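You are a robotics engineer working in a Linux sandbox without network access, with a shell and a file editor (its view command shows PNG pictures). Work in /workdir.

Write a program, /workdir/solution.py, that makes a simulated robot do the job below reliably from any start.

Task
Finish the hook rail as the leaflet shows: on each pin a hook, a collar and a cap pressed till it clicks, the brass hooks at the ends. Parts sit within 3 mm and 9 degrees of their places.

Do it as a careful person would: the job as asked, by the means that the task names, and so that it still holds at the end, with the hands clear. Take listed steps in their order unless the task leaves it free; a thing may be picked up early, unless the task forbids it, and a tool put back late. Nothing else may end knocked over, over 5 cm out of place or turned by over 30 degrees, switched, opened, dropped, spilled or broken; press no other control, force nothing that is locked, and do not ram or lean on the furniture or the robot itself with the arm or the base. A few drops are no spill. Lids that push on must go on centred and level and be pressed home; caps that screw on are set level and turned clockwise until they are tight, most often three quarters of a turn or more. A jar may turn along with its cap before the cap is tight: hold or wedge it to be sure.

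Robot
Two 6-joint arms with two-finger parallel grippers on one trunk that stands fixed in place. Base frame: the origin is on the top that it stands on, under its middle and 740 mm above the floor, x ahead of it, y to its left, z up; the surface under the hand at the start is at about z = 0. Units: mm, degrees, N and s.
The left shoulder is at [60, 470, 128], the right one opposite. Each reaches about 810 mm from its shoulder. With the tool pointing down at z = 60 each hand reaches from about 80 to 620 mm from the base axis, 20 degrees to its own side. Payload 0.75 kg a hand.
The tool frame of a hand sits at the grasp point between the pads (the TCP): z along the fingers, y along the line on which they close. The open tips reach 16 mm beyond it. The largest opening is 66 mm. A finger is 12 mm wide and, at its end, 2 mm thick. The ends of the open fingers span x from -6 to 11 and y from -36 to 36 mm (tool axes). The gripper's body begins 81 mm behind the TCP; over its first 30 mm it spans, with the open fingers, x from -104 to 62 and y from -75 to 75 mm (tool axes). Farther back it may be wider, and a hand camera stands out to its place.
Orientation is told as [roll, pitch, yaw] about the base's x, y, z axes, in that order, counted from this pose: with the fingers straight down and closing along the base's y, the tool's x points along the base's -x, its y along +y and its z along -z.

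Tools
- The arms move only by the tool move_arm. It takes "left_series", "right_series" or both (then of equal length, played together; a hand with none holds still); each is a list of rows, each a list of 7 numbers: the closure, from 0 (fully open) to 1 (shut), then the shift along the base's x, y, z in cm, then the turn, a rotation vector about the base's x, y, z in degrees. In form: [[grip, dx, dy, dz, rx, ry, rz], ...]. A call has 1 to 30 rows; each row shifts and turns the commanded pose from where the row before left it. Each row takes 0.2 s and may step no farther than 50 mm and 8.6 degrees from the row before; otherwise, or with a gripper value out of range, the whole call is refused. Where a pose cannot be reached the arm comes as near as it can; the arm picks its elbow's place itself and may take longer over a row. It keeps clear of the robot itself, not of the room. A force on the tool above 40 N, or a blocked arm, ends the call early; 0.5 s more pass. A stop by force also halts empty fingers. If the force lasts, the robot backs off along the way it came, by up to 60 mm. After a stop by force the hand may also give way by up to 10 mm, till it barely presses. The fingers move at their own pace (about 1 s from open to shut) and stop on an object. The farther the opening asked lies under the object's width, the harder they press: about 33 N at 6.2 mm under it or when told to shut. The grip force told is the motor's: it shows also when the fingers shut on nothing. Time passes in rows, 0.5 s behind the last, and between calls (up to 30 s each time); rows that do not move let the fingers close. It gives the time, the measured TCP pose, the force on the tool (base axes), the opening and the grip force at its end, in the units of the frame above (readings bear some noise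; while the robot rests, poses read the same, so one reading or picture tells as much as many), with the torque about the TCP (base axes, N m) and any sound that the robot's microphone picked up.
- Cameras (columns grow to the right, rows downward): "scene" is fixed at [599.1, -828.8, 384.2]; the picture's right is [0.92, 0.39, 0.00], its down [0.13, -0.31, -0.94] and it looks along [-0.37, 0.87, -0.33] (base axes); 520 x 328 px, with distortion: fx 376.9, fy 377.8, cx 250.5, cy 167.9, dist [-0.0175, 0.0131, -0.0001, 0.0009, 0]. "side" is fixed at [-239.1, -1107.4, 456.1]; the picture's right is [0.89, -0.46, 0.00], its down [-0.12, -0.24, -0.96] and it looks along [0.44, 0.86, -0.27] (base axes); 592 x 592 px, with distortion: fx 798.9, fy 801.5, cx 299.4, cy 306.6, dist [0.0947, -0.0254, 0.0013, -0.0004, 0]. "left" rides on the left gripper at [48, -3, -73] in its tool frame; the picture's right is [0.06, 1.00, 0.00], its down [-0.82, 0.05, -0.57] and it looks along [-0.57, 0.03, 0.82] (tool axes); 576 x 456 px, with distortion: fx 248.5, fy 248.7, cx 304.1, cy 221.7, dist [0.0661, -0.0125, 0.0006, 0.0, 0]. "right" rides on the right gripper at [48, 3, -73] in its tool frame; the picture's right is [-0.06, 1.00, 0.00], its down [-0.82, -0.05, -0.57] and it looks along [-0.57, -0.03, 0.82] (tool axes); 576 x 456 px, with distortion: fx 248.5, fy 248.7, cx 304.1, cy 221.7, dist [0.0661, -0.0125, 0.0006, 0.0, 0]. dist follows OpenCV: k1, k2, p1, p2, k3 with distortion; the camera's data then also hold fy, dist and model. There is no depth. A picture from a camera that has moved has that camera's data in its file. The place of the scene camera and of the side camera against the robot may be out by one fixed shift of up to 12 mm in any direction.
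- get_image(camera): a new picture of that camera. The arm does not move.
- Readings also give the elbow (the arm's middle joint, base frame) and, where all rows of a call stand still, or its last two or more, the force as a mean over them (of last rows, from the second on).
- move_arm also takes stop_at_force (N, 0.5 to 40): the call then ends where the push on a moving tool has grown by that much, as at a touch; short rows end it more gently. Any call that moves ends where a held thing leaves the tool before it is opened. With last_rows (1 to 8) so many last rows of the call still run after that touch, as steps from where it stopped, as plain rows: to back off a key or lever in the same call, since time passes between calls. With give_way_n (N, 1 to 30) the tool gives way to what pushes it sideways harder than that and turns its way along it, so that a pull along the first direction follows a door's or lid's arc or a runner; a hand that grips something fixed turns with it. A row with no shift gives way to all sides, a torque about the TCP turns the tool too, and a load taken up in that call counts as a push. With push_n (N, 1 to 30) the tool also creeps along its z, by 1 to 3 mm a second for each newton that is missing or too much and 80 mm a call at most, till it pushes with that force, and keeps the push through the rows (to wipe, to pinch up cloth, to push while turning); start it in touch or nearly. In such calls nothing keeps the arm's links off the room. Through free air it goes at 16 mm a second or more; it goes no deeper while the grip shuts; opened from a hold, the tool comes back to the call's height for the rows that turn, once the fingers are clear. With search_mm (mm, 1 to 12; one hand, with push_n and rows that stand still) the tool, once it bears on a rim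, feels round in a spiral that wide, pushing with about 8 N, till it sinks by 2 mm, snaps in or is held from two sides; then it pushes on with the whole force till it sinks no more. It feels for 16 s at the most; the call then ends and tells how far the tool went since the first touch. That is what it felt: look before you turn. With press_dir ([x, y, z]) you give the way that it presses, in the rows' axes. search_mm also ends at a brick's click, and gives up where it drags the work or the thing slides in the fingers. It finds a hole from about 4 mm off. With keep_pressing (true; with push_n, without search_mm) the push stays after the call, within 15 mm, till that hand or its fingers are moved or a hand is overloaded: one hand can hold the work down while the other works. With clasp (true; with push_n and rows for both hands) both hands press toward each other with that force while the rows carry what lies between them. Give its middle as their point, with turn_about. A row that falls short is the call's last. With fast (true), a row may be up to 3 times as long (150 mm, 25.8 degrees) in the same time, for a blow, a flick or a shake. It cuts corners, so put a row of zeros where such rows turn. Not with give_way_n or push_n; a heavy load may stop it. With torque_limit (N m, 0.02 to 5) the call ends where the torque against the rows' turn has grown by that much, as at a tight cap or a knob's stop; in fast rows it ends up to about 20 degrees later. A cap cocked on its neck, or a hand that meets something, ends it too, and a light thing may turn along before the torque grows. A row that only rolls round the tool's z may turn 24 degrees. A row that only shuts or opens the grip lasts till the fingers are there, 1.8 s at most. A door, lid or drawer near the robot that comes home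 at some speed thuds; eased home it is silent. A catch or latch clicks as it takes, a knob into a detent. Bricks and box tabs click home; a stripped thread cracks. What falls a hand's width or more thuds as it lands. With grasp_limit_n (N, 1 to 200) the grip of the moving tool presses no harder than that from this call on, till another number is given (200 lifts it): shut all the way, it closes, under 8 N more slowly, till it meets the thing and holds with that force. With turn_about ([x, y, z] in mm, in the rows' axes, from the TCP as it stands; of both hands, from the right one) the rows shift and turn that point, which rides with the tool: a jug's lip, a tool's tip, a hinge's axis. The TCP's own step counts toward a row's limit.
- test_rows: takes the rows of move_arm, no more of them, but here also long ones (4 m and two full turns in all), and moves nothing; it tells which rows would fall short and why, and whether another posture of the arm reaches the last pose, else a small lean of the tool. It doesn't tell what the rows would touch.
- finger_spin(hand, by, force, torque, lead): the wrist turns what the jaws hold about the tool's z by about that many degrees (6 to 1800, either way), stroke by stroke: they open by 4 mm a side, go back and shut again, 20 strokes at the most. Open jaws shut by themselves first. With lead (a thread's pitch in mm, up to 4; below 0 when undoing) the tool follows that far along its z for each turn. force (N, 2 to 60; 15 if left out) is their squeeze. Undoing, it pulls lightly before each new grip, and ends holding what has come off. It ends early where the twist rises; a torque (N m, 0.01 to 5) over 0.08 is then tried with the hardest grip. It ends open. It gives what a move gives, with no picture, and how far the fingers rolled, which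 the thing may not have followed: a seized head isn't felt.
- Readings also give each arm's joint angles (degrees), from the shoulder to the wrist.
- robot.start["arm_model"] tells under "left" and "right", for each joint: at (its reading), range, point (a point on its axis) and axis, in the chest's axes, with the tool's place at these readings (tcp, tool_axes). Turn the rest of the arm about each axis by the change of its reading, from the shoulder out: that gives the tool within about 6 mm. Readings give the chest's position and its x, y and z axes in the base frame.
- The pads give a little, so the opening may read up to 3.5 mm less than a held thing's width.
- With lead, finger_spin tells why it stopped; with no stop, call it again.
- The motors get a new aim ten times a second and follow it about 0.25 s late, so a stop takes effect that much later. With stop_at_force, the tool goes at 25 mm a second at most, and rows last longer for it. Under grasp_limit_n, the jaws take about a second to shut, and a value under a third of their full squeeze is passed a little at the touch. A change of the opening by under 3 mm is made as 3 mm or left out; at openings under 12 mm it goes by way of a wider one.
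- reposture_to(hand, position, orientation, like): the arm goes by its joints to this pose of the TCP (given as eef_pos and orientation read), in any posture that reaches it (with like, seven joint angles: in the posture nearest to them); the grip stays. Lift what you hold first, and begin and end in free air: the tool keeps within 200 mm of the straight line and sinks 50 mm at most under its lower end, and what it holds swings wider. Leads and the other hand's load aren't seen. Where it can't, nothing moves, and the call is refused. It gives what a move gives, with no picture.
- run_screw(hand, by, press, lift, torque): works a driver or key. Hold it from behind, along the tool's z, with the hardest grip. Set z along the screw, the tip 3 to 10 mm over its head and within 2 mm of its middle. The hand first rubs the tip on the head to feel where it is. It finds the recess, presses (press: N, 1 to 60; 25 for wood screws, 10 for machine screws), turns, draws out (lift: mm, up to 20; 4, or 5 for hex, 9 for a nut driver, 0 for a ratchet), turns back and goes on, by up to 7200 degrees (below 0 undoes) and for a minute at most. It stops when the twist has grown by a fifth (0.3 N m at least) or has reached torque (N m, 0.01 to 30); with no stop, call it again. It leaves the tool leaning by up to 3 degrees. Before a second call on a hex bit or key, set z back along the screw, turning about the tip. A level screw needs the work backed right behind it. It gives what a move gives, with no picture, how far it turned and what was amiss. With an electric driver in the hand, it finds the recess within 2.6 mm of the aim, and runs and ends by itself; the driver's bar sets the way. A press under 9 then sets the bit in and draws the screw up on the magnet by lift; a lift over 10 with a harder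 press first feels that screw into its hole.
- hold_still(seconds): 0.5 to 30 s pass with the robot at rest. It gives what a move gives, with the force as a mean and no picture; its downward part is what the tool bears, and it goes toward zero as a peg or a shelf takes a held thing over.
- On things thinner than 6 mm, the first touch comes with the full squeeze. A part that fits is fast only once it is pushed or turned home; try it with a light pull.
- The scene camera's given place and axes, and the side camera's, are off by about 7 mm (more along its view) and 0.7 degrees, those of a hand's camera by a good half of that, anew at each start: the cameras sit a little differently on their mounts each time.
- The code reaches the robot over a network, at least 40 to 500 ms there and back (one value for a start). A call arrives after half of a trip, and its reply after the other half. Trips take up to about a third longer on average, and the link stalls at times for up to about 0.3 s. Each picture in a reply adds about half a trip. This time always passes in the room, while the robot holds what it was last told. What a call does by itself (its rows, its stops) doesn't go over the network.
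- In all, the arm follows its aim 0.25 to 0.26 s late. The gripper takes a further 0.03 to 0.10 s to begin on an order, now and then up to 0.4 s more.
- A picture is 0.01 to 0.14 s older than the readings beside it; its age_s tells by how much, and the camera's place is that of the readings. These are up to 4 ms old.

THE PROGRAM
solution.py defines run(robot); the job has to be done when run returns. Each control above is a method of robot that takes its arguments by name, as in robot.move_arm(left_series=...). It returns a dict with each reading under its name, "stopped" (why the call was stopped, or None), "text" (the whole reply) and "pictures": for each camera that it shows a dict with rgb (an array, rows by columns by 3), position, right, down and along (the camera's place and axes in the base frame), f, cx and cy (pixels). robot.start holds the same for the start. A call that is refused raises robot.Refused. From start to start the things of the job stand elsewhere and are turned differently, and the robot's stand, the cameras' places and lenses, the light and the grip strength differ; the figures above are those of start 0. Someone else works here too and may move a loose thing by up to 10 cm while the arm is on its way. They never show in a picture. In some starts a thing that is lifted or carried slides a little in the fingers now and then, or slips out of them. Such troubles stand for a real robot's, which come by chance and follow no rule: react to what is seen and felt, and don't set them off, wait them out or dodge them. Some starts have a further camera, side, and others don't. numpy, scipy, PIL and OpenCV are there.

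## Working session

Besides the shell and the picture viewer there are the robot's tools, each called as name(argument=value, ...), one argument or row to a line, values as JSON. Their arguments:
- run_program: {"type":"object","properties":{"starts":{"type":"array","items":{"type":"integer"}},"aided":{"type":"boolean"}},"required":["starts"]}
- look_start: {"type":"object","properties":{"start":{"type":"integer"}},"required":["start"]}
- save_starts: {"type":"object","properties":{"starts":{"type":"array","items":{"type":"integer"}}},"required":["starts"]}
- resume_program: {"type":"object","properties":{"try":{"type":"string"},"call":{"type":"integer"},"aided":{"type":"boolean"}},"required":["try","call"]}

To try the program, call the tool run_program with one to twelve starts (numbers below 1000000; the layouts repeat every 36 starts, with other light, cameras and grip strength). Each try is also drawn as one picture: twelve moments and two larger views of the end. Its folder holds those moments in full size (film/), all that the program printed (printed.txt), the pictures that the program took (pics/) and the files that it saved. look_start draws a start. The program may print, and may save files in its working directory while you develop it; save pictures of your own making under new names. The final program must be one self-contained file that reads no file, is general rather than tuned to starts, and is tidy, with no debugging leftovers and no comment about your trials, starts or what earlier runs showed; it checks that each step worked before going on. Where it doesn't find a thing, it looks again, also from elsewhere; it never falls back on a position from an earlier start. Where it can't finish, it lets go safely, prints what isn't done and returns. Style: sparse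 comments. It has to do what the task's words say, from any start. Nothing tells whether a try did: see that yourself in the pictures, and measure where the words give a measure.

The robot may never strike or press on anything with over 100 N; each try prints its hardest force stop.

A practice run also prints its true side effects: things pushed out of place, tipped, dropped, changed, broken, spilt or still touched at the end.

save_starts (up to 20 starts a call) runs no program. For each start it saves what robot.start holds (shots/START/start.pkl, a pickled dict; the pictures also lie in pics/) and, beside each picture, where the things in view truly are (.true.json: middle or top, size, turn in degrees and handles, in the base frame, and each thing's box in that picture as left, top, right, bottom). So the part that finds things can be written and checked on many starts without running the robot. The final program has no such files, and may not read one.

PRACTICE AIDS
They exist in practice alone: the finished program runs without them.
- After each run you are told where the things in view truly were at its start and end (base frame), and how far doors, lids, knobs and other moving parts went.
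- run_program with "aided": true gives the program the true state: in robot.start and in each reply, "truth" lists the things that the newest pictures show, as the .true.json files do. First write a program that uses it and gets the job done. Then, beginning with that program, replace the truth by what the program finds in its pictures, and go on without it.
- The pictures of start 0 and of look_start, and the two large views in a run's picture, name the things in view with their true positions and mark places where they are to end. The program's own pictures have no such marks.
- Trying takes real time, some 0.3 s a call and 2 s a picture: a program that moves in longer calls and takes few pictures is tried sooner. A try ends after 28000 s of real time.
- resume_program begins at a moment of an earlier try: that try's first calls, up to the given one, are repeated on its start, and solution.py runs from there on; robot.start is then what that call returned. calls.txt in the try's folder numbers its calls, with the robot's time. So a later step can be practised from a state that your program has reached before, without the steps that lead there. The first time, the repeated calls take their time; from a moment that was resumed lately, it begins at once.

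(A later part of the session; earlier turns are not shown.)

run_program(
  starts=[1053,1038,1024,1025,1026,1027,1028,1029,1030,1031,1032,1033],
)

```text
start 1053: the program ran to its end; ended at 1664 s after 621 calls; force stops 0; side effects: none; picture: runs/030_start1053/film.png
truly, at the start (base frame, mm): tall brass hook middle [309.0, 460.0, 47.0], turned -90.0 degrees; metal collar middle [495.0, -175.0, 23.0], turned -163.0 degrees; short steel hook middle [499.0, 476.0, 38.0], turned -106.0 degrees; metal collar middle [483.0, -215.0, 23.0], turned -74.0 degrees; short steel hook middle [395.0, 434.0, 38.0], turned 54.0 degrees; metal collar middle [521.0, -339.0, 7.0], turned -87.0 degrees; short steel hook middle [452.0, 340.0, 38.0], turned 167.0 degrees; metal collar middle [401.0, -206.0, 23.0], turned -87.0 degrees; tall brass hook middle [309.0, 390.0, 47.0], turned -90.0 degrees; metal collar middle [450.0, -321.0, 23.0], turned -35.0 degrees; cream dome cap middle [384.0, -149.0, 26.0], turned -135.0 degrees; cream dome cap middle [334.0, -237.0, 26.0], turned -52.0 degrees; cream dome cap middle [335.0, -363.0, 8.0], turned -35.0 degrees; cream dome cap middle [279.0, -214.0, 26.0], turned -179.0 degrees; cream dome cap middle [280.0, -387.0, 8.0], turned 179.0 degrees; pinned red rail middle [365.0, 110.0, 36.0], turned -90.0 degrees
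truly, at the end (base frame, mm): tall brass hook middle [362.0, -50.0, 64.0], turned -89.0 degrees; metal collar middle [377.0, 30.0, 42.0], turned 86.0 degrees; short steel hook middle [361.0, 30.0, 55.0], turned -90.0 degrees; metal collar middle [378.0, 111.0, 42.0], turned -160.0 degrees; short steel hook middle [361.0, 110.0, 55.0], turned -90.0 degrees; metal collar middle [378.0, 272.0, 42.0], turned 101.0 degrees; short steel hook middle [361.0, 191.0, 55.0], turned -90.0 degrees; metal collar middle [377.0, -50.0, 42.0], turned 64.0 degrees; tall brass hook middle [361.0, 271.0, 64.0], turned -90.0 degrees; metal collar middle [377.0, 192.0, 42.0], turned -133.0 degrees; cream dome cap middle [377.0, -50.0, 55.0], turned 32.0 degrees; cream dome cap middle [377.0, 111.0, 55.0], turned -156.0 degrees; cream dome cap middle [377.0, 191.0, 55.0], turned 145.0 degrees; cream dome cap middle [377.0, 30.0, 55.0], turned 55.0 degrees; cream dome cap middle [377.0, 272.0, 55.0], turned 85.0 degrees; green cloth middle [343.0, -512.0, 19.0], its own corners [[441.0, -593.0, 1.0], [351.0, -453.0, 4.0], [383.0, -420.0, 19.0], [211.0, -614.0, 1.0]], 31% lying open
Setback with the cap for pin 5: it had to be drawn away from the cloth first
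The hook rail is finished.

start 1038: the program ran to its end; ended at 1490 s after 623 calls; force stops 0; side effects: none; picture: runs/030_start1038/film.png
truly, at the start (base frame, mm): tall brass hook middle [309.0, 410.0, 47.0], turned -90.0 degrees; metal collar middle [496.0, -202.0, 23.0], turned -90.0 degrees; metal collar middle [510.0, -248.0, 23.0], turned -77.0 degrees; short steel hook middle [408.0, 367.0, 38.0], turned 70.0 degrees; metal collar middle [475.0, -354.0, 23.0], turned 19.0 degrees; short steel hook middle [534.0, 291.0, 20.0], turned -154.0 degrees; metal collar middle [388.0, -243.0, 23.0], turned 138.0 degrees; tall brass hook middle [309.0, 340.0, 47.0], turned -90.0 degrees; metal collar middle [432.0, -346.0, 23.0], turned 160.0 degrees; cream dome cap middle [342.0, -179.0, 26.0], turned -61.0 degrees; cream dome cap middle [371.0, -281.0, 26.0], turned -161.0 degrees; cream dome cap middle [329.0, -423.0, 7.0], turned 134.0 degrees; cream dome cap middle [278.0, -194.0, 26.0], turned -43.0 degrees; cream dome cap middle [298.0, -292.0, 26.0], turned 77.0 degrees; pinned red rail middle [365.0, 60.0, 36.0], turned -90.0 degrees; rail work board middle [355.0, 60.0, 15.0], turned -90.0 degrees
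truly, at the end (base frame, mm): tall brass hook middle [362.0, -100.0, 64.0], turned -90.0 degrees; metal collar middle [377.0, -20.0, 42.0], turned -68.0 degrees; short steel hook middle [362.0, -20.0, 55.0], turned -90.0 degrees; metal collar middle [377.0, 60.0, 42.0], turned 179.0 degrees; short steel hook middle [363.0, 61.0, 55.0], turned -90.0 degrees; metal collar middle [377.0, 222.0, 42.0], turned -41.0 degrees; short steel hook middle [362.0, 142.0, 55.0], turned -91.0 degrees; metal collar middle [377.0, -101.0, 42.0], turned 138.0 degrees; tall brass hook middle [361.0, 222.0, 64.0], turned -91.0 degrees; metal collar middle [377.0, 141.0, 42.0], turned 53.0 degrees; cream dome cap middle [377.0, -100.0, 55.0], turned 73.0 degrees; cream dome cap middle [377.0, 61.0, 55.0], turned 103.0 degrees; cream dome cap middle [377.0, 222.0, 55.0], turned -58.0 degrees; cream dome cap middle [377.0, -20.0, 55.0], turned -52.0 degrees; cream dome cap middle [377.0, 141.0, 55.0], turned -29.0 degrees; green cloth middle [342.0, -562.0, 19.0], its own corners [[441.0, -643.0, 1.0], [351.0, -503.0, 4.0], [386.0, -462.0, 8.0], [211.0, -664.0, 1.0]], 31% lying open
Setback with the cap for pin 5: it had to be drawn away from the cloth first
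The hook rail is finished.

start 1024: the program ran to its end; ended at 1234 s after 557 calls; force stops 0; side effects: none; picture: runs/030_start1024/film.png
truly, at the start (base frame, mm): tall brass hook middle [309.0, 410.0, 47.0], turned -90.0 degrees; metal collar middle [490.0, -187.0, 23.0], turned -122.0 degrees; short steel hook middle [413.0, 410.0, 38.0], turned -179.0 degrees; metal collar middle [501.0, -250.0, 23.0], turned -168.0 degrees; short steel hook middle [458.0, 387.0, 38.0], turned 7.0 degrees; metal collar middle [516.0, -390.0, 5.0], turned -166.0 degrees; short steel hook middle [451.0, 287.0, 38.0], turned -30.0 degrees; metal collar middle [427.0, -195.0, 23.0], turned 115.0 degrees; tall brass hook middle [309.0, 340.0, 47.0], turned -90.0 degrees; metal collar middle [429.0, -304.0, 23.0], turned 44.0 degrees; cream dome cap middle [388.0, -197.0, 26.0], turned 69.0 degrees; cream dome cap middle [365.0, -289.0, 26.0], turned -19.0 degrees; cream dome cap middle [356.0, -358.0, 26.0], turned 61.0 degrees; cream dome cap middle [285.0, -259.0, 26.0], turned 96.0 degrees; cream dome cap middle [287.0, -335.0, 26.0], turned -105.0 degrees; pinned red rail middle [365.0, 60.0, 36.0], turned -90.0 degrees
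truly, at the end (base frame, mm): tall brass hook middle [361.0, -102.0, 64.0], turned -90.0 degrees; metal collar middle [378.0, -21.0, 42.0], turned -113.0 degrees; short steel hook middle [361.0, -21.0, 55.0], turned -90.0 degrees; metal collar middle [377.0, 60.0, 42.0], turned 95.0 degrees; short steel hook middle [361.0, 60.0, 55.0], turned -90.0 degrees; metal collar middle [377.0, 221.0, 42.0], turned 112.0 degrees; short steel hook middle [361.0, 140.0, 55.0], turned -90.0 degrees; metal collar middle [378.0, -101.0, 42.0], turned 123.0 degrees; tall brass hook middle [362.0, 220.0, 64.0], turned -90.0 degrees; metal collar middle [377.0, 140.0, 42.0], turned -78.0 degrees; cream dome cap middle [378.0, -101.0, 55.0], turned -123.0 degrees; cream dome cap middle [377.0, 60.0, 55.0], turned -127.0 degrees; cream dome cap middle [377.0, 140.0, 55.0], turned -26.0 degrees; cream dome cap middle [377.0, -21.0, 55.0], turned 172.0 degrees; cream dome cap middle [377.0, 221.0, 55.0], turned 168.0 degrees; green cloth middle [342.0, -562.0, 19.0], its own corners [[440.0, -643.0, 1.0], [351.0, -503.0, 4.0], [385.0, -471.0, 18.0], [210.0, -664.0, 1.0]], 31% lying open
The hook rail is finished.

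start 1025: the program ran to its end; ended at 1144 s after 543 calls; force stops 0; side effects: none; picture: runs/030_start1025/film.png
truly, at the start (base frame, mm): tall brass hook middle [309.0, 310.0, 47.0], turned -90.0 degrees; metal collar middle [522.0, -345.0, 7.0], turned 87.0 degrees; short steel hook middle [397.0, 370.0, 38.0], turned 14.0 degrees; metal collar middle [446.0, -351.0, 23.0], turned -129.0 degrees; short steel hook middle [461.0, 260.0, 38.0], turned -70.0 degrees; metal collar middle [491.0, -472.0, 23.0], turned -93.0 degrees; short steel hook middle [478.0, 200.0, 38.0], turned -84.0 degrees; metal collar middle [391.0, -347.0, 23.0], turned 5.0 degrees; tall brass hook middle [309.0, 240.0, 47.0], turned -90.0 degrees; metal collar middle [426.0, -471.0, 23.0], turned 172.0 degrees; cream dome cap middle [322.0, -314.0, 26.0], turned 175.0 degrees; cream dome cap middle [323.0, -380.0, 26.0], turned 16.0 degrees; cream dome cap middle [335.0, -420.0, 26.0], turned -90.0 degrees; cream dome cap middle [276.0, -373.0, 26.0], turned 91.0 degrees; cream dome cap middle [300.0, -469.0, 26.0], turned -162.0 degrees; pinned red rail middle [365.0, -40.0, 36.0], turned -90.0 degrees
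truly, at the end (base frame, mm): tall brass hook middle [361.0, -201.0, 64.0], turned -90.0 degrees; metal collar middle [378.0, 41.0, 42.0], turned -8.0 degrees; short steel hook middle [361.0, -120.0, 55.0], turned -90.0 degrees; metal collar middle [378.0, -120.0, 42.0], turned -113.0 degrees; short steel hook middle [362.0, -40.0, 55.0], turned -89.0 degrees; metal collar middle [378.0, 122.0, 42.0], turned -169.0 degrees; short steel hook middle [362.0, 41.0, 55.0], turned -90.0 degrees; metal collar middle [377.0, -201.0, 42.0], turned 50.0 degrees; tall brass hook middle [362.0, 122.0, 64.0], turned -90.0 degrees; metal collar middle [378.0, -40.0, 42.0], turned -148.0 degrees; cream dome cap middle [377.0, -200.0, 55.0], turned -18.0 degrees; cream dome cap middle [378.0, -120.0, 55.0], turned 33.0 degrees; cream dome cap middle [378.0, 41.0, 55.0], turned -170.0 degrees; cream dome cap middle [378.0, -39.0, 55.0], turned 129.0 degrees; cream dome cap middle [378.0, 122.0, 55.0], turned 128.0 degrees; green cloth middle [342.0, -662.0, 19.0], its own corners [[440.0, -743.0, 1.0], [351.0, -603.0, 4.0], [385.0, -571.0, 18.0], [210.0, -764.0, 1.0]], 31% lying open
The hook rail is finished.

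start 1026: the program ran to its end; ended at 1556 s after 605 calls; force stops 0; side effects: none; picture: runs/030_start1026/film.png
truly, at the start (base frame, mm): tall brass hook middle [309.0, 410.0, 47.0], turned -90.0 degrees; metal collar middle [500.0, -235.0, 23.0], turned 88.0 degrees; short steel hook middle [437.0, 537.0, 6.0], turned 139.0 degrees; metal collar middle [503.0, -293.0, 23.0], turned -10.0 degrees; short steel hook middle [486.0, 390.0, 38.0], turned 43.0 degrees; metal collar middle [526.0, -374.0, 7.0], turned 96.0 degrees; short steel hook middle [541.0, 315.0, 20.0], turned -91.0 degrees; metal collar middle [420.0, -207.0, 23.0], turned -123.0 degrees; tall brass hook middle [309.0, 340.0, 47.0], turned -90.0 degrees; metal collar middle [410.0, -362.0, 23.0], turned 19.0 degrees; cream dome cap middle [330.0, -215.0, 26.0], turned 75.0 degrees; cream dome cap middle [336.0, -301.0, 26.0], turned 15.0 degrees; cream dome cap middle [361.0, -428.0, 7.0], turned 14.0 degrees; cream dome cap middle [296.0, -185.0, 26.0], turned 54.0 degrees; cream dome cap middle [299.0, -361.0, 26.0], turned -93.0 degrees; pinned red rail middle [365.0, 60.0, 36.0], turned -90.0 degrees
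truly, at the end (base frame, mm): tall brass hook middle [362.0, -100.0, 64.0], turned -90.0 degrees; metal collar middle [378.0, 222.0, 42.0], turned -6.0 degrees; short steel hook middle [362.0, -19.0, 55.0], turned -90.0 degrees; metal collar middle [378.0, -20.0, 42.0], turned 155.0 degrees; short steel hook middle [363.0, 60.0, 55.0], turned -88.0 degrees; metal collar middle [378.0, 141.0, 42.0], turned -38.0 degrees; short steel hook middle [362.0, 142.0, 55.0], turned -91.0 degrees; metal collar middle [378.0, -100.0, 42.0], turned -120.0 degrees; tall brass hook middle [361.0, 222.0, 64.0], turned -90.0 degrees; metal collar middle [378.0, 61.0, 42.0], turned -65.0 degrees; cream dome cap middle [378.0, -20.0, 55.0], turned 165.0 degrees; cream dome cap middle [378.0, 61.0, 55.0], turned -88.0 degrees; cream dome cap middle [377.0, 222.0, 55.0], turned -163.0 degrees; cream dome cap middle [378.0, -100.0, 55.0], turned -166.0 degrees; cream dome cap middle [378.0, 141.0, 55.0], turned 177.0 degrees; green cloth middle [343.0, -562.0, 19.0], its own corners [[441.0, -643.0, 1.0], [351.0, -503.0, 4.0], [381.0, -476.0, 21.0], [211.0, -664.0, 1.0]], 31% lying open
Setback with the cap for pin 5: it had to be drawn away from the cloth first
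The hook rail is finished.

start 1027: the program ran to its end; ended at 1339 s after 604 calls; force stops 0; side effects: none; picture: runs/030_start1027/film.png
truly, at the start (base frame, mm): tall brass hook middle [309.0, 310.0, 47.0], turned -90.0 degrees; metal collar middle [520.0, -270.0, 7.0], turned 87.0 degrees; short steel hook middle [465.0, 387.0, 38.0], turned -110.0 degrees; metal collar middle [446.0, -377.0, 23.0], turned 56.0 degrees; short steel hook middle [432.0, 280.0, 38.0], turned -90.0 degrees; metal collar middle [528.0, -467.0, 7.0], turned -95.0 degrees; short steel hook middle [499.0, 262.0, 38.0], turned 118.0 degrees; metal collar middle [426.0, -294.0, 23.0], turned 67.0 degrees; tall brass hook middle [309.0, 240.0, 47.0], turned -90.0 degrees; metal collar middle [407.0, -439.0, 23.0], turned 147.0 degrees; cream dome cap middle [366.0, -337.0, 26.0], turned 144.0 degrees; cream dome cap middle [335.0, -360.0, 26.0], turned -90.0 degrees; cream dome cap middle [329.0, -455.0, 26.0], turned 82.0 degrees; cream dome cap middle [298.0, -234.0, 26.0], turned 161.0 degrees; cream dome cap middle [280.0, -390.0, 26.0], turned -90.0 degrees; pinned red rail middle [365.0, -40.0, 36.0], turned -90.0 degrees
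truly, at the end (base frame, mm): tall brass hook middle [361.0, -202.0, 64.0], turned -90.0 degrees; metal collar middle [378.0, -121.0, 42.0], turned 155.0 degrees; short steel hook middle [361.0, -121.0, 55.0], turned -90.0 degrees; metal collar middle [377.0, -40.0, 42.0], turned -177.0 degrees; short steel hook middle [361.0, 39.0, 55.0], turned -90.0 degrees; metal collar middle [377.0, 121.0, 42.0], turned -147.0 degrees; short steel hook middle [362.0, -40.0, 55.0], turned -90.0 degrees; metal collar middle [378.0, -201.0, 42.0], turned 173.0 degrees; tall brass hook middle [361.0, 120.0, 64.0], turned -89.0 degrees; metal collar middle [377.0, 40.0, 42.0], turned 71.0 degrees; cream dome cap middle [377.0, -121.0, 55.0], turned 165.0 degrees; cream dome cap middle [377.0, -41.0, 55.0], turned -73.0 degrees; cream dome cap middle [377.0, 120.0, 55.0], turned 3.0 degrees; cream dome cap middle [378.0, -202.0, 55.0], turned -30.0 degrees; cream dome cap middle [377.0, 40.0, 55.0], turned -175.0 degrees; green cloth middle [343.0, -662.0, 19.0], its own corners [[441.0, -743.0, 1.0], [351.0, -603.0, 4.0], [385.0, -571.0, 18.0], [211.0, -764.0, 1.0]], 31% lying open
Setback with the steel hook for pin 3: the part did not go onto its pin
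The hook rail is finished.

start 1028: the program ran to its end; ended at 1429 s after 594 calls; force stops 0; side effects: none; picture: runs/030_start1028/film.png
truly, at the start (base frame, mm): tall brass hook middle [309.0, 410.0, 47.0], turned -90.0 degrees; metal collar middle [441.0, -182.0, 23.0], turned -6.0 degrees; short steel hook middle [432.0, 453.0, 38.0], turned 85.0 degrees; metal collar middle [491.0, -296.0, 23.0], turned -160.0 degrees; short steel hook middle [547.0, 403.0, 6.0], turned 66.0 degrees; metal collar middle [456.0, -370.0, 23.0], turned -20.0 degrees; short steel hook middle [504.0, 297.0, 38.0], turned 173.0 degrees; metal collar middle [411.0, -286.0, 23.0], turned 64.0 degrees; tall brass hook middle [309.0, 340.0, 47.0], turned -90.0 degrees; metal collar middle [414.0, -337.0, 23.0], turned -150.0 degrees; cream dome cap middle [309.0, -141.0, 26.0], turned -64.0 degrees; cream dome cap middle [307.0, -256.0, 26.0], turned 145.0 degrees; cream dome cap middle [370.0, -325.0, 26.0], turned 3.0 degrees; cream dome cap middle [270.0, -170.0, 26.0], turned 23.0 degrees; cream dome cap middle [289.0, -340.0, 26.0], turned 70.0 degrees; pinned red rail middle [365.0, 60.0, 36.0], turned -90.0 degrees
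truly, at the end (base frame, mm): tall brass hook middle [360.0, -101.0, 64.0], turned -89.0 degrees; metal collar middle [377.0, -101.0, 42.0], turned 22.0 degrees; short steel hook middle [361.0, 60.0, 55.0], turned -90.0 degrees; metal collar middle [377.0, 60.0, 42.0], turned 99.0 degrees; short steel hook middle [360.0, -21.0, 55.0], turned -90.0 degrees; metal collar middle [377.0, 221.0, 42.0], turned -160.0 degrees; short steel hook middle [362.0, 140.0, 55.0], turned -90.0 degrees; metal collar middle [377.0, -21.0, 42.0], turned 125.0 degrees; tall brass hook middle [362.0, 221.0, 64.0], turned -90.0 degrees; metal collar middle [377.0, 141.0, 42.0], turned 116.0 degrees; cream dome cap middle [377.0, -101.0, 55.0], turned -61.0 degrees; cream dome cap middle [377.0, 60.0, 55.0], turned 33.0 degrees; cream dome cap middle [378.0, 141.0, 55.0], turned -84.0 degrees; cream dome cap middle [377.0, -20.0, 55.0], turned 95.0 degrees; cream dome cap middle [378.0, 221.0, 55.0], turned -29.0 degrees; green cloth middle [342.0, -562.0, 19.0], its own corners [[440.0, -643.0, 1.0], [351.0, -503.0, 4.0], [385.0, -471.0, 18.0], [210.0, -664.0, 1.0]], 31% lying open
Setback with the steel hook for pin 2: stopped in row 1 (left hand): the held thing left the tool; the commanded pose is now the measured one
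The hook rail is finished.

start 1029: the program ran to its end; ended at 1445 s after 588 calls; force stops 0; side effects: none; picture: runs/030_start1029/film.png
truly, at the start (base frame, mm): tall brass hook middle [309.0, 460.0, 47.0], turned -90.0 degrees; metal collar middle [490.0, -179.0, 23.0], turned 157.0 degrees; short steel hook middle [414.0, 484.0, 38.0], turned 135.0 degrees; metal collar middle [507.0, -219.0, 23.0], turned -94.0 degrees; short steel hook middle [497.0, 474.0, 38.0], turned 41.0 degrees; metal collar middle [468.0, -294.0, 23.0], turned -28.0 degrees; short steel hook middle [485.0, 404.0, 38.0], turned -20.0 degrees; metal collar middle [387.0, -124.0, 23.0], turned 77.0 degrees; tall brass hook middle [309.0, 390.0, 47.0], turned -90.0 degrees; metal collar middle [426.0, -228.0, 23.0], turned -88.0 degrees; cream dome cap middle [333.0, -118.0, 26.0], turned -91.0 degrees; cream dome cap middle [368.0, -208.0, 26.0], turned -48.0 degrees; cream dome cap middle [370.0, -258.0, 26.0], turned 129.0 degrees; cream dome cap middle [293.0, -157.0, 26.0], turned 34.0 degrees; cream dome cap middle [284.0, -272.0, 26.0], turned -37.0 degrees; pinned red rail middle [365.0, 110.0, 36.0], turned -90.0 degrees
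truly, at the end (base frame, mm): tall brass hook middle [361.0, 271.0, 64.0], turned -90.0 degrees; metal collar middle [379.0, 30.0, 42.0], turned 23.0 degrees; short steel hook middle [362.0, 110.0, 55.0], turned -90.0 degrees; metal collar middle [378.0, 191.0, 42.0], turned 138.0 degrees; short steel hook middle [363.0, 30.0, 55.0], turned -90.0 degrees; metal collar middle [378.0, 271.0, 42.0], turned -149.0 degrees; short steel hook middle [362.0, 191.0, 55.0], turned -90.0 degrees; metal collar middle [379.0, -51.0, 42.0], turned -171.0 degrees; tall brass hook middle [363.0, -51.0, 64.0], turned -90.0 degrees; metal collar middle [378.0, 111.0, 42.0], turned 137.0 degrees; cream dome cap middle [379.0, -51.0, 55.0], turned 76.0 degrees; cream dome cap middle [378.0, 110.0, 55.0], turned -164.0 degrees; cream dome cap middle [378.0, 191.0, 55.0], turned 19.0 degrees; cream dome cap middle [379.0, 30.0, 55.0], turned -93.0 degrees; cream dome cap middle [378.0, 271.0, 55.0], turned -158.0 degrees; green cloth middle [343.0, -512.0, 19.0], its own corners [[441.0, -593.0, 1.0], [351.0, -453.0, 4.0], [385.0, -421.0, 18.0], [211.0, -614.0, 1.0]], 31% lying open
The hook rail is finished.

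start 1030: the program ran to its end; ended at 1172 s after 540 calls; force stops 0; side effects: none; picture: runs/030_start1030/film.png
truly, at the start (base frame, mm): tall brass hook middle [259.0, 310.0, 47.0], turned -90.0 degrees; metal collar middle [420.0, -342.0, 23.0], turned 6.0 degrees; short steel hook middle [439.0, 329.0, 38.0], turned 160.0 degrees; metal collar middle [428.0, -389.0, 23.0], turned -52.0 degrees; short steel hook middle [346.0, 273.0, 38.0], turned 160.0 degrees; metal collar middle [441.0, -435.0, 23.0], turned 111.0 degrees; short steel hook middle [432.0, 233.0, 38.0], turned 46.0 degrees; metal collar middle [372.0, -358.0, 23.0], turned 70.0 degrees; tall brass hook middle [259.0, 240.0, 47.0], turned -90.0 degrees; metal collar middle [354.0, -458.0, 23.0], turned -17.0 degrees; cream dome cap middle [266.0, -328.0, 26.0], turned 139.0 degrees; cream dome cap middle [315.0, -379.0, 26.0], turned -100.0 degrees; cream dome cap middle [270.0, -472.0, 26.0], turned -11.0 degrees; cream dome cap middle [175.0, -286.0, 26.0], turned 128.0 degrees; cream dome cap middle [241.0, -440.0, 26.0], turned 3.0 degrees; pinned red rail middle [315.0, -40.0, 36.0], turned -90.0 degrees
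truly, at the end (base frame, mm): tall brass hook middle [313.0, -201.0, 64.0], turned -90.0 degrees; metal collar middle [328.0, -201.0, 42.0], turned -163.0 degrees; short steel hook middle [311.0, -121.0, 55.0], turned -90.0 degrees; metal collar middle [328.0, -121.0, 42.0], turned 71.0 degrees; short steel hook middle [312.0, -40.0, 55.0], turned -91.0 degrees; metal collar middle [328.0, 40.0, 42.0], turned 67.0 degrees; short steel hook middle [314.0, 39.0, 55.0], turned -89.0 degrees; metal collar middle [328.0, -40.0, 42.0], turned -157.0 degrees; tall brass hook middle [313.0, 120.0, 64.0], turned -89.0 degrees; metal collar middle [329.0, 120.0, 42.0], turned -64.0 degrees; cream dome cap middle [327.0, -202.0, 55.0], turned -56.0 degrees; cream dome cap middle [328.0, -41.0, 55.0], turned -57.0 degrees; cream dome cap middle [328.0, 120.0, 55.0], turned -57.0 degrees; cream dome cap middle [328.0, -121.0, 55.0], turned 115.0 degrees; cream dome cap middle [328.0, 40.0, 55.0], turned -68.0 degrees; green cloth middle [293.0, -662.0, 19.0], its own corners [[391.0, -743.0, 1.0], [301.0, -603.0, 4.0], [335.0, -571.0, 18.0], [161.0, -764.0, 1.0]], 31% lying open
The hook rail is finished.

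start 1031: the program ran to its end; ended at 1182 s after 552 calls; force stops 0; side effects: none; picture: runs/030_start1031/film.png
truly, at the start (base frame, mm): tall brass hook middle [259.0, 310.0, 47.0], turned -90.0 degrees; metal collar middle [458.0, -318.0, 23.0], turned -11.0 degrees; short steel hook middle [452.0, 363.0, 38.0], turned 113.0 degrees; metal collar middle [417.0, -380.0, 23.0], turned 9.0 degrees; short steel hook middle [351.0, 296.0, 38.0], turned -4.0 degrees; metal collar middle [383.0, -427.0, 23.0], turned 82.0 degrees; short steel hook middle [367.0, 235.0, 38.0], turned -10.0 degrees; metal collar middle [360.0, -330.0, 23.0], turned -90.0 degrees; tall brass hook middle [259.0, 240.0, 47.0], turned -90.0 degrees; metal collar middle [347.0, -405.0, 23.0], turned 151.0 degrees; cream dome cap middle [307.0, -309.0, 26.0], turned 58.0 degrees; cream dome cap middle [285.0, -360.0, 26.0], turned -90.0 degrees; cream dome cap middle [312.0, -420.0, 26.0], turned -88.0 degrees; cream dome cap middle [213.0, -281.0, 26.0], turned -142.0 degrees; cream dome cap middle [234.0, -435.0, 26.0], turned 73.0 degrees; pinned red rail middle [315.0, -40.0, 36.0], turned -90.0 degrees
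truly, at the end (base frame, mm): tall brass hook middle [312.0, -200.0, 64.0], turned -90.0 degrees; metal collar middle [328.0, -120.0, 42.0], turned 25.0 degrees; short steel hook middle [312.0, -119.0, 55.0], turned -90.0 degrees; metal collar middle [328.0, -39.0, 42.0], turned 67.0 degrees; short steel hook middle [312.0, -39.0, 55.0], turned -89.0 degrees; metal collar middle [327.0, 121.0, 42.0], turned 24.0 degrees; short steel hook middle [311.0, 41.0, 55.0], turned -90.0 degrees; metal collar middle [329.0, -200.0, 42.0], turned -40.0 degrees; tall brass hook middle [311.0, 121.0, 64.0], turned -89.0 degrees; metal collar middle [328.0, 41.0, 42.0], turned 100.0 degrees; cream dome cap middle [329.0, -200.0, 55.0], turned -148.0 degrees; cream dome cap middle [328.0, -39.0, 55.0], turned 86.0 degrees; cream dome cap middle [327.0, 41.0, 55.0], turned -152.0 degrees; cream dome cap middle [328.0, -120.0, 55.0], turned -144.0 degrees; cream dome cap middle [327.0, 122.0, 55.0], turned 3.0 degrees; green cloth middle [292.0, -662.0, 19.0], its own corners [[390.0, -743.0, 1.0], [301.0, -603.0, 4.0], [335.0, -571.0, 18.0], [160.0, -764.0, 1.0]], 31% lying open
Setback with the collar for pin 5: the part is not where it was
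The hook rail is finished.

start 1032: the program ran to its end; ended at 1142 s after 551 calls; force stops 0; side effects: none; picture: runs/030_start1032/film.png
truly, at the start (base frame, mm): tall brass hook middle [309.0, 410.0, 47.0], turned -90.0 degrees; metal collar middle [466.0, -241.0, 23.0], turned 83.0 degrees; short steel hook middle [379.0, 428.0, 38.0], turned 37.0 degrees; metal collar middle [504.0, -260.0, 23.0], turned 41.0 degrees; short steel hook middle [560.0, 386.0, 6.0], turned -47.0 degrees; metal collar middle [490.0, -349.0, 23.0], turned 159.0 degrees; short steel hook middle [492.0, 305.0, 38.0], turned 145.0 degrees; metal collar middle [419.0, -202.0, 23.0], turned 8.0 degrees; tall brass hook middle [309.0, 340.0, 47.0], turned -90.0 degrees; metal collar middle [405.0, -264.0, 23.0], turned 94.0 degrees; cream dome cap middle [301.0, -196.0, 26.0], turned 92.0 degrees; cream dome cap middle [313.0, -282.0, 26.0], turned -53.0 degrees; cream dome cap middle [382.0, -374.0, 26.0], turned -124.0 degrees; cream dome cap middle [280.0, -230.0, 26.0], turned -90.0 degrees; cream dome cap middle [248.0, -374.0, 26.0], turned -63.0 degrees; pinned red rail middle [365.0, 60.0, 36.0], turned -90.0 degrees
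truly, at the end (base frame, mm): tall brass hook middle [362.0, -102.0, 64.0], turned -89.0 degrees; metal collar middle [378.0, -21.0, 42.0], turned 111.0 degrees; short steel hook middle [361.0, 60.0, 55.0], turned -89.0 degrees; metal collar middle [377.0, 141.0, 42.0], turned -66.0 degrees; short steel hook middle [361.0, -21.0, 55.0], turned -89.0 degrees; metal collar middle [377.0, 221.0, 42.0], turned 65.0 degrees; short steel hook middle [361.0, 140.0, 55.0], turned -91.0 degrees; metal collar middle [379.0, -101.0, 42.0], turned 34.0 degrees; tall brass hook middle [362.0, 221.0, 64.0], turned -91.0 degrees; metal collar middle [377.0, 60.0, 42.0], turned -23.0 degrees; cream dome cap middle [379.0, -101.0, 55.0], turned -137.0 degrees; cream dome cap middle [378.0, 60.0, 55.0], turned -151.0 degrees; cream dome cap middle [377.0, 140.0, 55.0], turned 144.0 degrees; cream dome cap middle [378.0, -21.0, 55.0], turned -93.0 degrees; cream dome cap middle [377.0, 221.0, 55.0], turned -169.0 degrees; green cloth middle [342.0, -562.0, 19.0], its own corners [[440.0, -643.0, 1.0], [351.0, -503.0, 4.0], [385.0, -471.0, 18.0], [210.0, -664.0, 1.0]], 31% lying open
The hook rail is finished.

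start 1033: the program ran to its end; ended at 1229 s after 545 calls; force stops 0; side effects: none; picture: runs/030_start1033/film.png
truly, at the start (base frame, mm): tall brass hook middle [309.0, 410.0, 47.0], turned -90.0 degrees; metal collar middle [505.0, -222.0, 23.0], turned 35.0 degrees; short steel hook middle [397.0, 451.0, 38.0], turned -170.0 degrees; metal collar middle [433.0, -248.0, 23.0], turned 81.0 degrees; short steel hook middle [473.0, 399.0, 38.0], turned 176.0 degrees; metal collar middle [426.0, -337.0, 23.0], turned -137.0 degrees; short steel hook middle [432.0, 315.0, 38.0], turned -89.0 degrees; metal collar middle [383.0, -224.0, 23.0], turned -168.0 degrees; tall brass hook middle [309.0, 340.0, 47.0], turned -90.0 degrees; metal collar middle [382.0, -256.0, 23.0], turned -52.0 degrees; cream dome cap middle [365.0, -183.0, 26.0], turned 113.0 degrees; cream dome cap middle [335.0, -260.0, 26.0], turned -90.0 degrees; cream dome cap middle [355.0, -338.0, 26.0], turned -104.0 degrees; cream dome cap middle [256.0, -144.0, 26.0], turned -119.0 degrees; cream dome cap middle [284.0, -307.0, 26.0], turned 84.0 degrees; pinned red rail middle [365.0, 60.0, 36.0], turned -90.0 degrees
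truly, at the end (base frame, mm): tall brass hook middle [361.0, -101.0, 64.0], turned -90.0 degrees; metal collar middle [377.0, 60.0, 42.0], turned -65.0 degrees; short steel hook middle [361.0, -22.0, 55.0], turned -90.0 degrees; metal collar middle [377.0, -21.0, 42.0], turned 88.0 degrees; short steel hook middle [362.0, 59.0, 55.0], turned -90.0 degrees; metal collar middle [377.0, 221.0, 42.0], turned 128.0 degrees; short steel hook middle [360.0, 140.0, 55.0], turned -90.0 degrees; metal collar middle [377.0, -102.0, 42.0], turned -116.0 degrees; tall brass hook middle [360.0, 221.0, 64.0], turned -90.0 degrees; metal collar middle [377.0, 140.0, 42.0], turned -165.0 degrees; cream dome cap middle [377.0, -101.0, 55.0], turned 65.0 degrees; cream dome cap middle [377.0, 60.0, 55.0], turned 158.0 degrees; cream dome cap middle [377.0, 221.0, 55.0], turned 164.0 degrees; cream dome cap middle [377.0, -21.0, 55.0], turned -110.0 degrees; cream dome cap middle [377.0, 140.0, 55.0], turned -19.0 degrees; green cloth middle [342.0, -562.0, 19.0], its own corners [[440.0, -643.0, 1.0], [351.0, -503.0, 4.0], [385.0, -471.0, 18.0], [210.0, -664.0, 1.0]], 31% lying open
The hook rail is finished.
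```

```bash
cd /workdir; grep -n -i -B6 -A3 "left the tool" runs/030_start1028/calls.txt | cut -c1-220; ls runs/030_start1028; sed -n 1,5p runs/030_start1028/calls.txt | cut -c1-200
```

```text
calls.txt
film
film.png
pics
printed.txt
solution.py
1 2.5 s move_arm
2 4.3 s move_arm
3 4.5 s get_image
4 7.2 s move_arm
5 7.4 s get_image
```

View /workdir/runs/030_start1028/film.png

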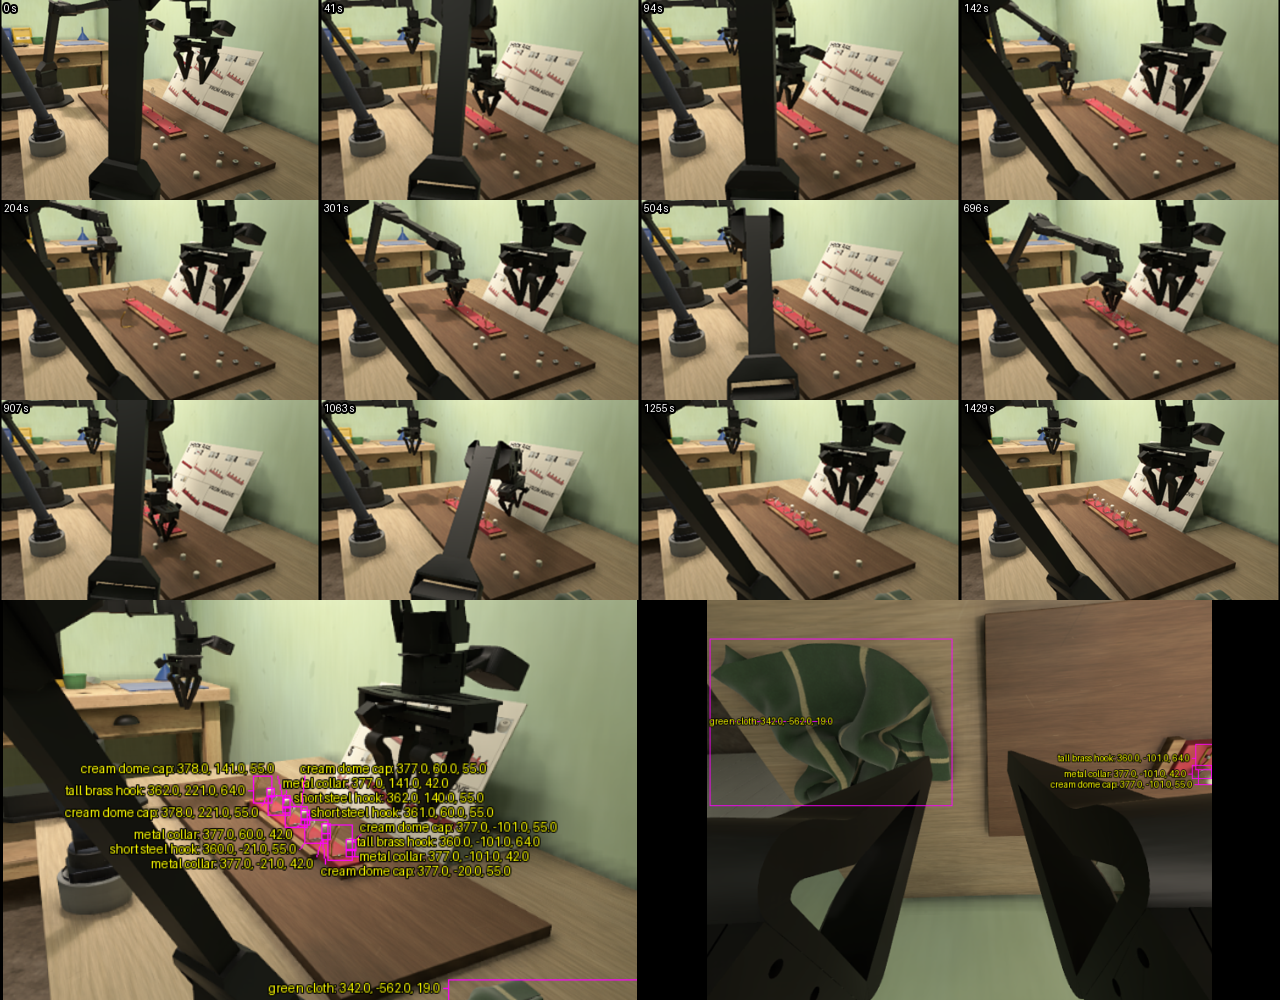

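```bash
cd /workdir && cmp solution.py tools/solution_v30.py && echo same && wc -l solution.py && python -m py_compile solution.py && echo compiles && grep -n "open(\|truth\|pickle\|imwrite\|\.save(\|trace(" solution.py; grep -n "#" solution.py | head -60; ls runs | tail -15
```

```text
same
1920 solution.py
compiles
1678:            # A fold that was pinched with the part cannot be felt, so it is let go before any carrying.
029_start54
029_start66
029_start81
030_start1024
030_start1025
030_start1026
030_start1027
030_start1028
030_start1029
030_start1030
030_start1031
030_start1032
030_start1033
030_start1038
030_start1053
```

```bash
cd /workdir && ls runs | sed 's/.*_start//' | sort -n | uniq | tr '\n' ' '; echo; ls shots 2>/dev/null | sort -n | tr '\n' ' '; echo; grep -n '"""' solution.py | head -150
```

```text
0 1 2 3 4 5 6 7 8 9 10 11 12 13 14 15 16 17 18 19 20 21 22 23 24 25 26 27 28 29 30 31 32 33 35 45 54 66 81 90 102 117 126 138 162 174 210 246 282 318 354 1000 1001 1002 1003 1004 1005 1006 1007 1008 1009 1010 1011 1012 1013 1014 1015 1016 1017 1018 1019 1020 1021 1022 1023 1024 1025 1026 1027 1028 1029 1030 1031 1032 1033 1038 1053 
0 1 2 3 4 5 6 7 8 9 10 11 12 13 14 15 16 17 18 19 20 21 22 23 24 25 26 27 28 29 30 31 32 33 34 35 
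1:"""Assembles the hook rail: all hooks, then all collars, then all caps.
5:"""
72:    """Kinematics of one arm; angles in radians, right-handed, zero when it points up."""
156:    """Robust Gauss-Newton with a Gaussian prior; misses are in units of their noise."""
170:    """One picture of a hand camera; pose is where that camera is believed to have been."""
227:        """Places of a step in the image along each normal, with the levels before and after."""
240:    """Kalman filter over each arm's joint offsets, flex and camera mount, and the rail's place."""
284:        """The part of the state that bears on a view, with that view's own small error added."""
297:        """gather(camera, mount, rail, reach) measures and returns the misses as a function."""
313:        """Joint covariance of the poses at which a thing at this point appears in the views."""
336:    """Places the rail roughly, by a red patch of its size."""
356:    """Centres of small grey spots on the red rail."""
376:    """Most likely pairing of expected pixels (slopes H, state covariance P) with spots."""
400:    """Points on the rail's outline: places on the rail, pixels and normals."""
417:    """Refines the calibration by the rail's edges, its bare marks and other points on it whose
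418:    pixels are known (rows of place and pixel); gives the number of points that were used."""
468:    """Refines the camera's mount by the outline of the fingers."""
490:    """Evenly spaced points on a polyline, and the stretch that each lies on."""
509:    """A wire loop. Its origin lies under the middle of the eye; the foot runs along -x."""
527:        """Ways to take it: middle, closing axis, width and the points that each pad may touch."""
541:        """Angles from standing and from lying, for upward directions in its own axes."""
554:        """Model points, lines across them in the picture and the evidence along those lines."""
574:    """A body of revolution about z, given by radii and heights, with its base at the origin."""
637:        """Grey inside, cream or metal by its kind, and with a hole just where one should show."""
669:    """The pose shifted by x[:3] and turned by x[3:] about the middle of the shape."""
675:    """For each model point the nearest strong evidence: pixel, normal, strength and distance."""
689:    """Fits the pose at which the shape appears in each view; covariance ties these together.
690:    Gives the poses, the share of the model that each view bears out, and the prior's protest."""
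742:    """The fixed things round the rail, and a relief of all that a hand has to clear."""
772:        """For each cell the distance to the edge of the cloth, below zero on it."""
785:        """Marks in a view the open bench top and what is greyer or yellower than its wood."""
816:        """Brings the list of loose parts up to date with a picture."""
833:        """Lets the next pictures find the cloth's edge, and the unchecked parts round a place, anew."""
841:        """The pose in which the shape, turned so, rests with its middle over that place."""
848:    """Whether the picture shows bare bench where the part should be."""
858:    """The resting poses near a pixel that fit the picture best."""
888:    """How well a part accounts for the stain round it, and has the colour of its kind."""
901:    """The part as it appears in the last view, scored by how well the views bear it out."""
910:    """All parts that one picture shows, apart from the ignored ones."""
940:    """The part that the views show where the hinted one is thought to lie, however it rests."""
958:    """A move or a step did not come out as it should."""
962:    """Learns how far each joint's aim has to lead the joint against sag and friction.
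964:    then the offset between the aim as reckoned here and the robot's own."""
1073:        """Runs through the joint angles, then eases the aims back so that the joints stay put."""
1109:        """Brings a point of the tool to its place in the goal with few joints, for less stick-slip."""
1123:        """Corrects the place of a point of the tool, growing more lenient; gives what remains."""
1138:        """Sinks a point of the tool toward a depth over the origin; while something holds it up
1139:        above the height that is enough, it circles with the wrist. Tells whether it got there."""
1154:        """Leads the shoulder and the elbow from q by as much as a downward force bends them."""
1167:    """Points on a body that is given by rectangles: z, x from, x to, y from, y to."""
1198:    """How far inside the finger's outline, up to this length, points of the tool frame lie."""
1204:    """Whether points of the tool frame lie in the way of fingers that are this far apart."""
1210:    """The steepest way out that runs along the fingers' faces."""
1219:    """The hand straight down at a place, with the wrist in the middle of its range."""
1225:    """The pose, leaning outward as far as it takes to reach it, or None."""
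1232:    """A pinch of a part: the tool's pose, the pinched point in the tool and the part in the tool."""
1245:    """Plans grasps, releases and routes that clear the bench and the given parts."""
1259:        """The cost of having the hand at each place; infinite where it would touch something."""
1273:        """Grasps from straight above, as they are needed to put a part on its pin."""
1288:        """Every way to pinch a part, with the hand leaning as far as there is room."""
1319:        """For fingers that work at the cloth's edge, a pose close by that is well clear of it, or None."""
1331:        """Attitudes in which to let go over a flat top, best first:
1332:        cost, the tool's turn, its height over the top and whether the part will stand."""
1346:        """Free places on the board with their costs, best where both arms reach."""
1358:        """Cost and pose of the best release from which the taker can go on."""
1388:        """The best grasp for setting a part down anew, upright if that can be done, or None.
1389:        Where there is no other, the closing fingers may twist the part a little."""
1405:        """A pose from which the hand's camera sees a point well, and otherwise than before."""
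1424:        """Poses that lead up, across and down to the goal, as low as clears everything."""
1449:    """No loose part of the kind was found."""
1540:        """Looks down on these places of the bench until enough has been seen."""
1562:        """Looks for a part that has gone from this place, in widening circles."""
1568:        """The arms that can bring this part to this pin, the nearer one first."""
1574:        """Has a close look at a part; gives it as it is, with the views of it, or None."""
1607:        """Finds a loose part of this kind and leaves the hand over it."""
1685:        """Sees how the part sits in the fingers and hides it in the view; tells whether it sits fit to mount."""
1734:        """The pose at which a part appears on a pin, and the share of it that the view bears out."""
1741:        """Finds the rail anew by what is on it."""
1755:        """The tool's pose that holds the load over a pin at this height."""
1769:        """Puts the load on a pin and lets go; tells whether it is home."""
1798:        """Brings the load's hole over the pin and feels it down to its seat."""
1818:        """Presses ever harder till the cap clicks, or the fingers slide on it."""
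1827:        """Presses a cap that stands on its pin with the shut fingertips; tells whether it clicked."""
1844:        """Looks, from up to two places, whether the top part of a pin is there."""
1872:        """Brings a part onto a pin; tells whether it is home."""
1900:        """Sets down what is still held and takes the hands clear."""
```

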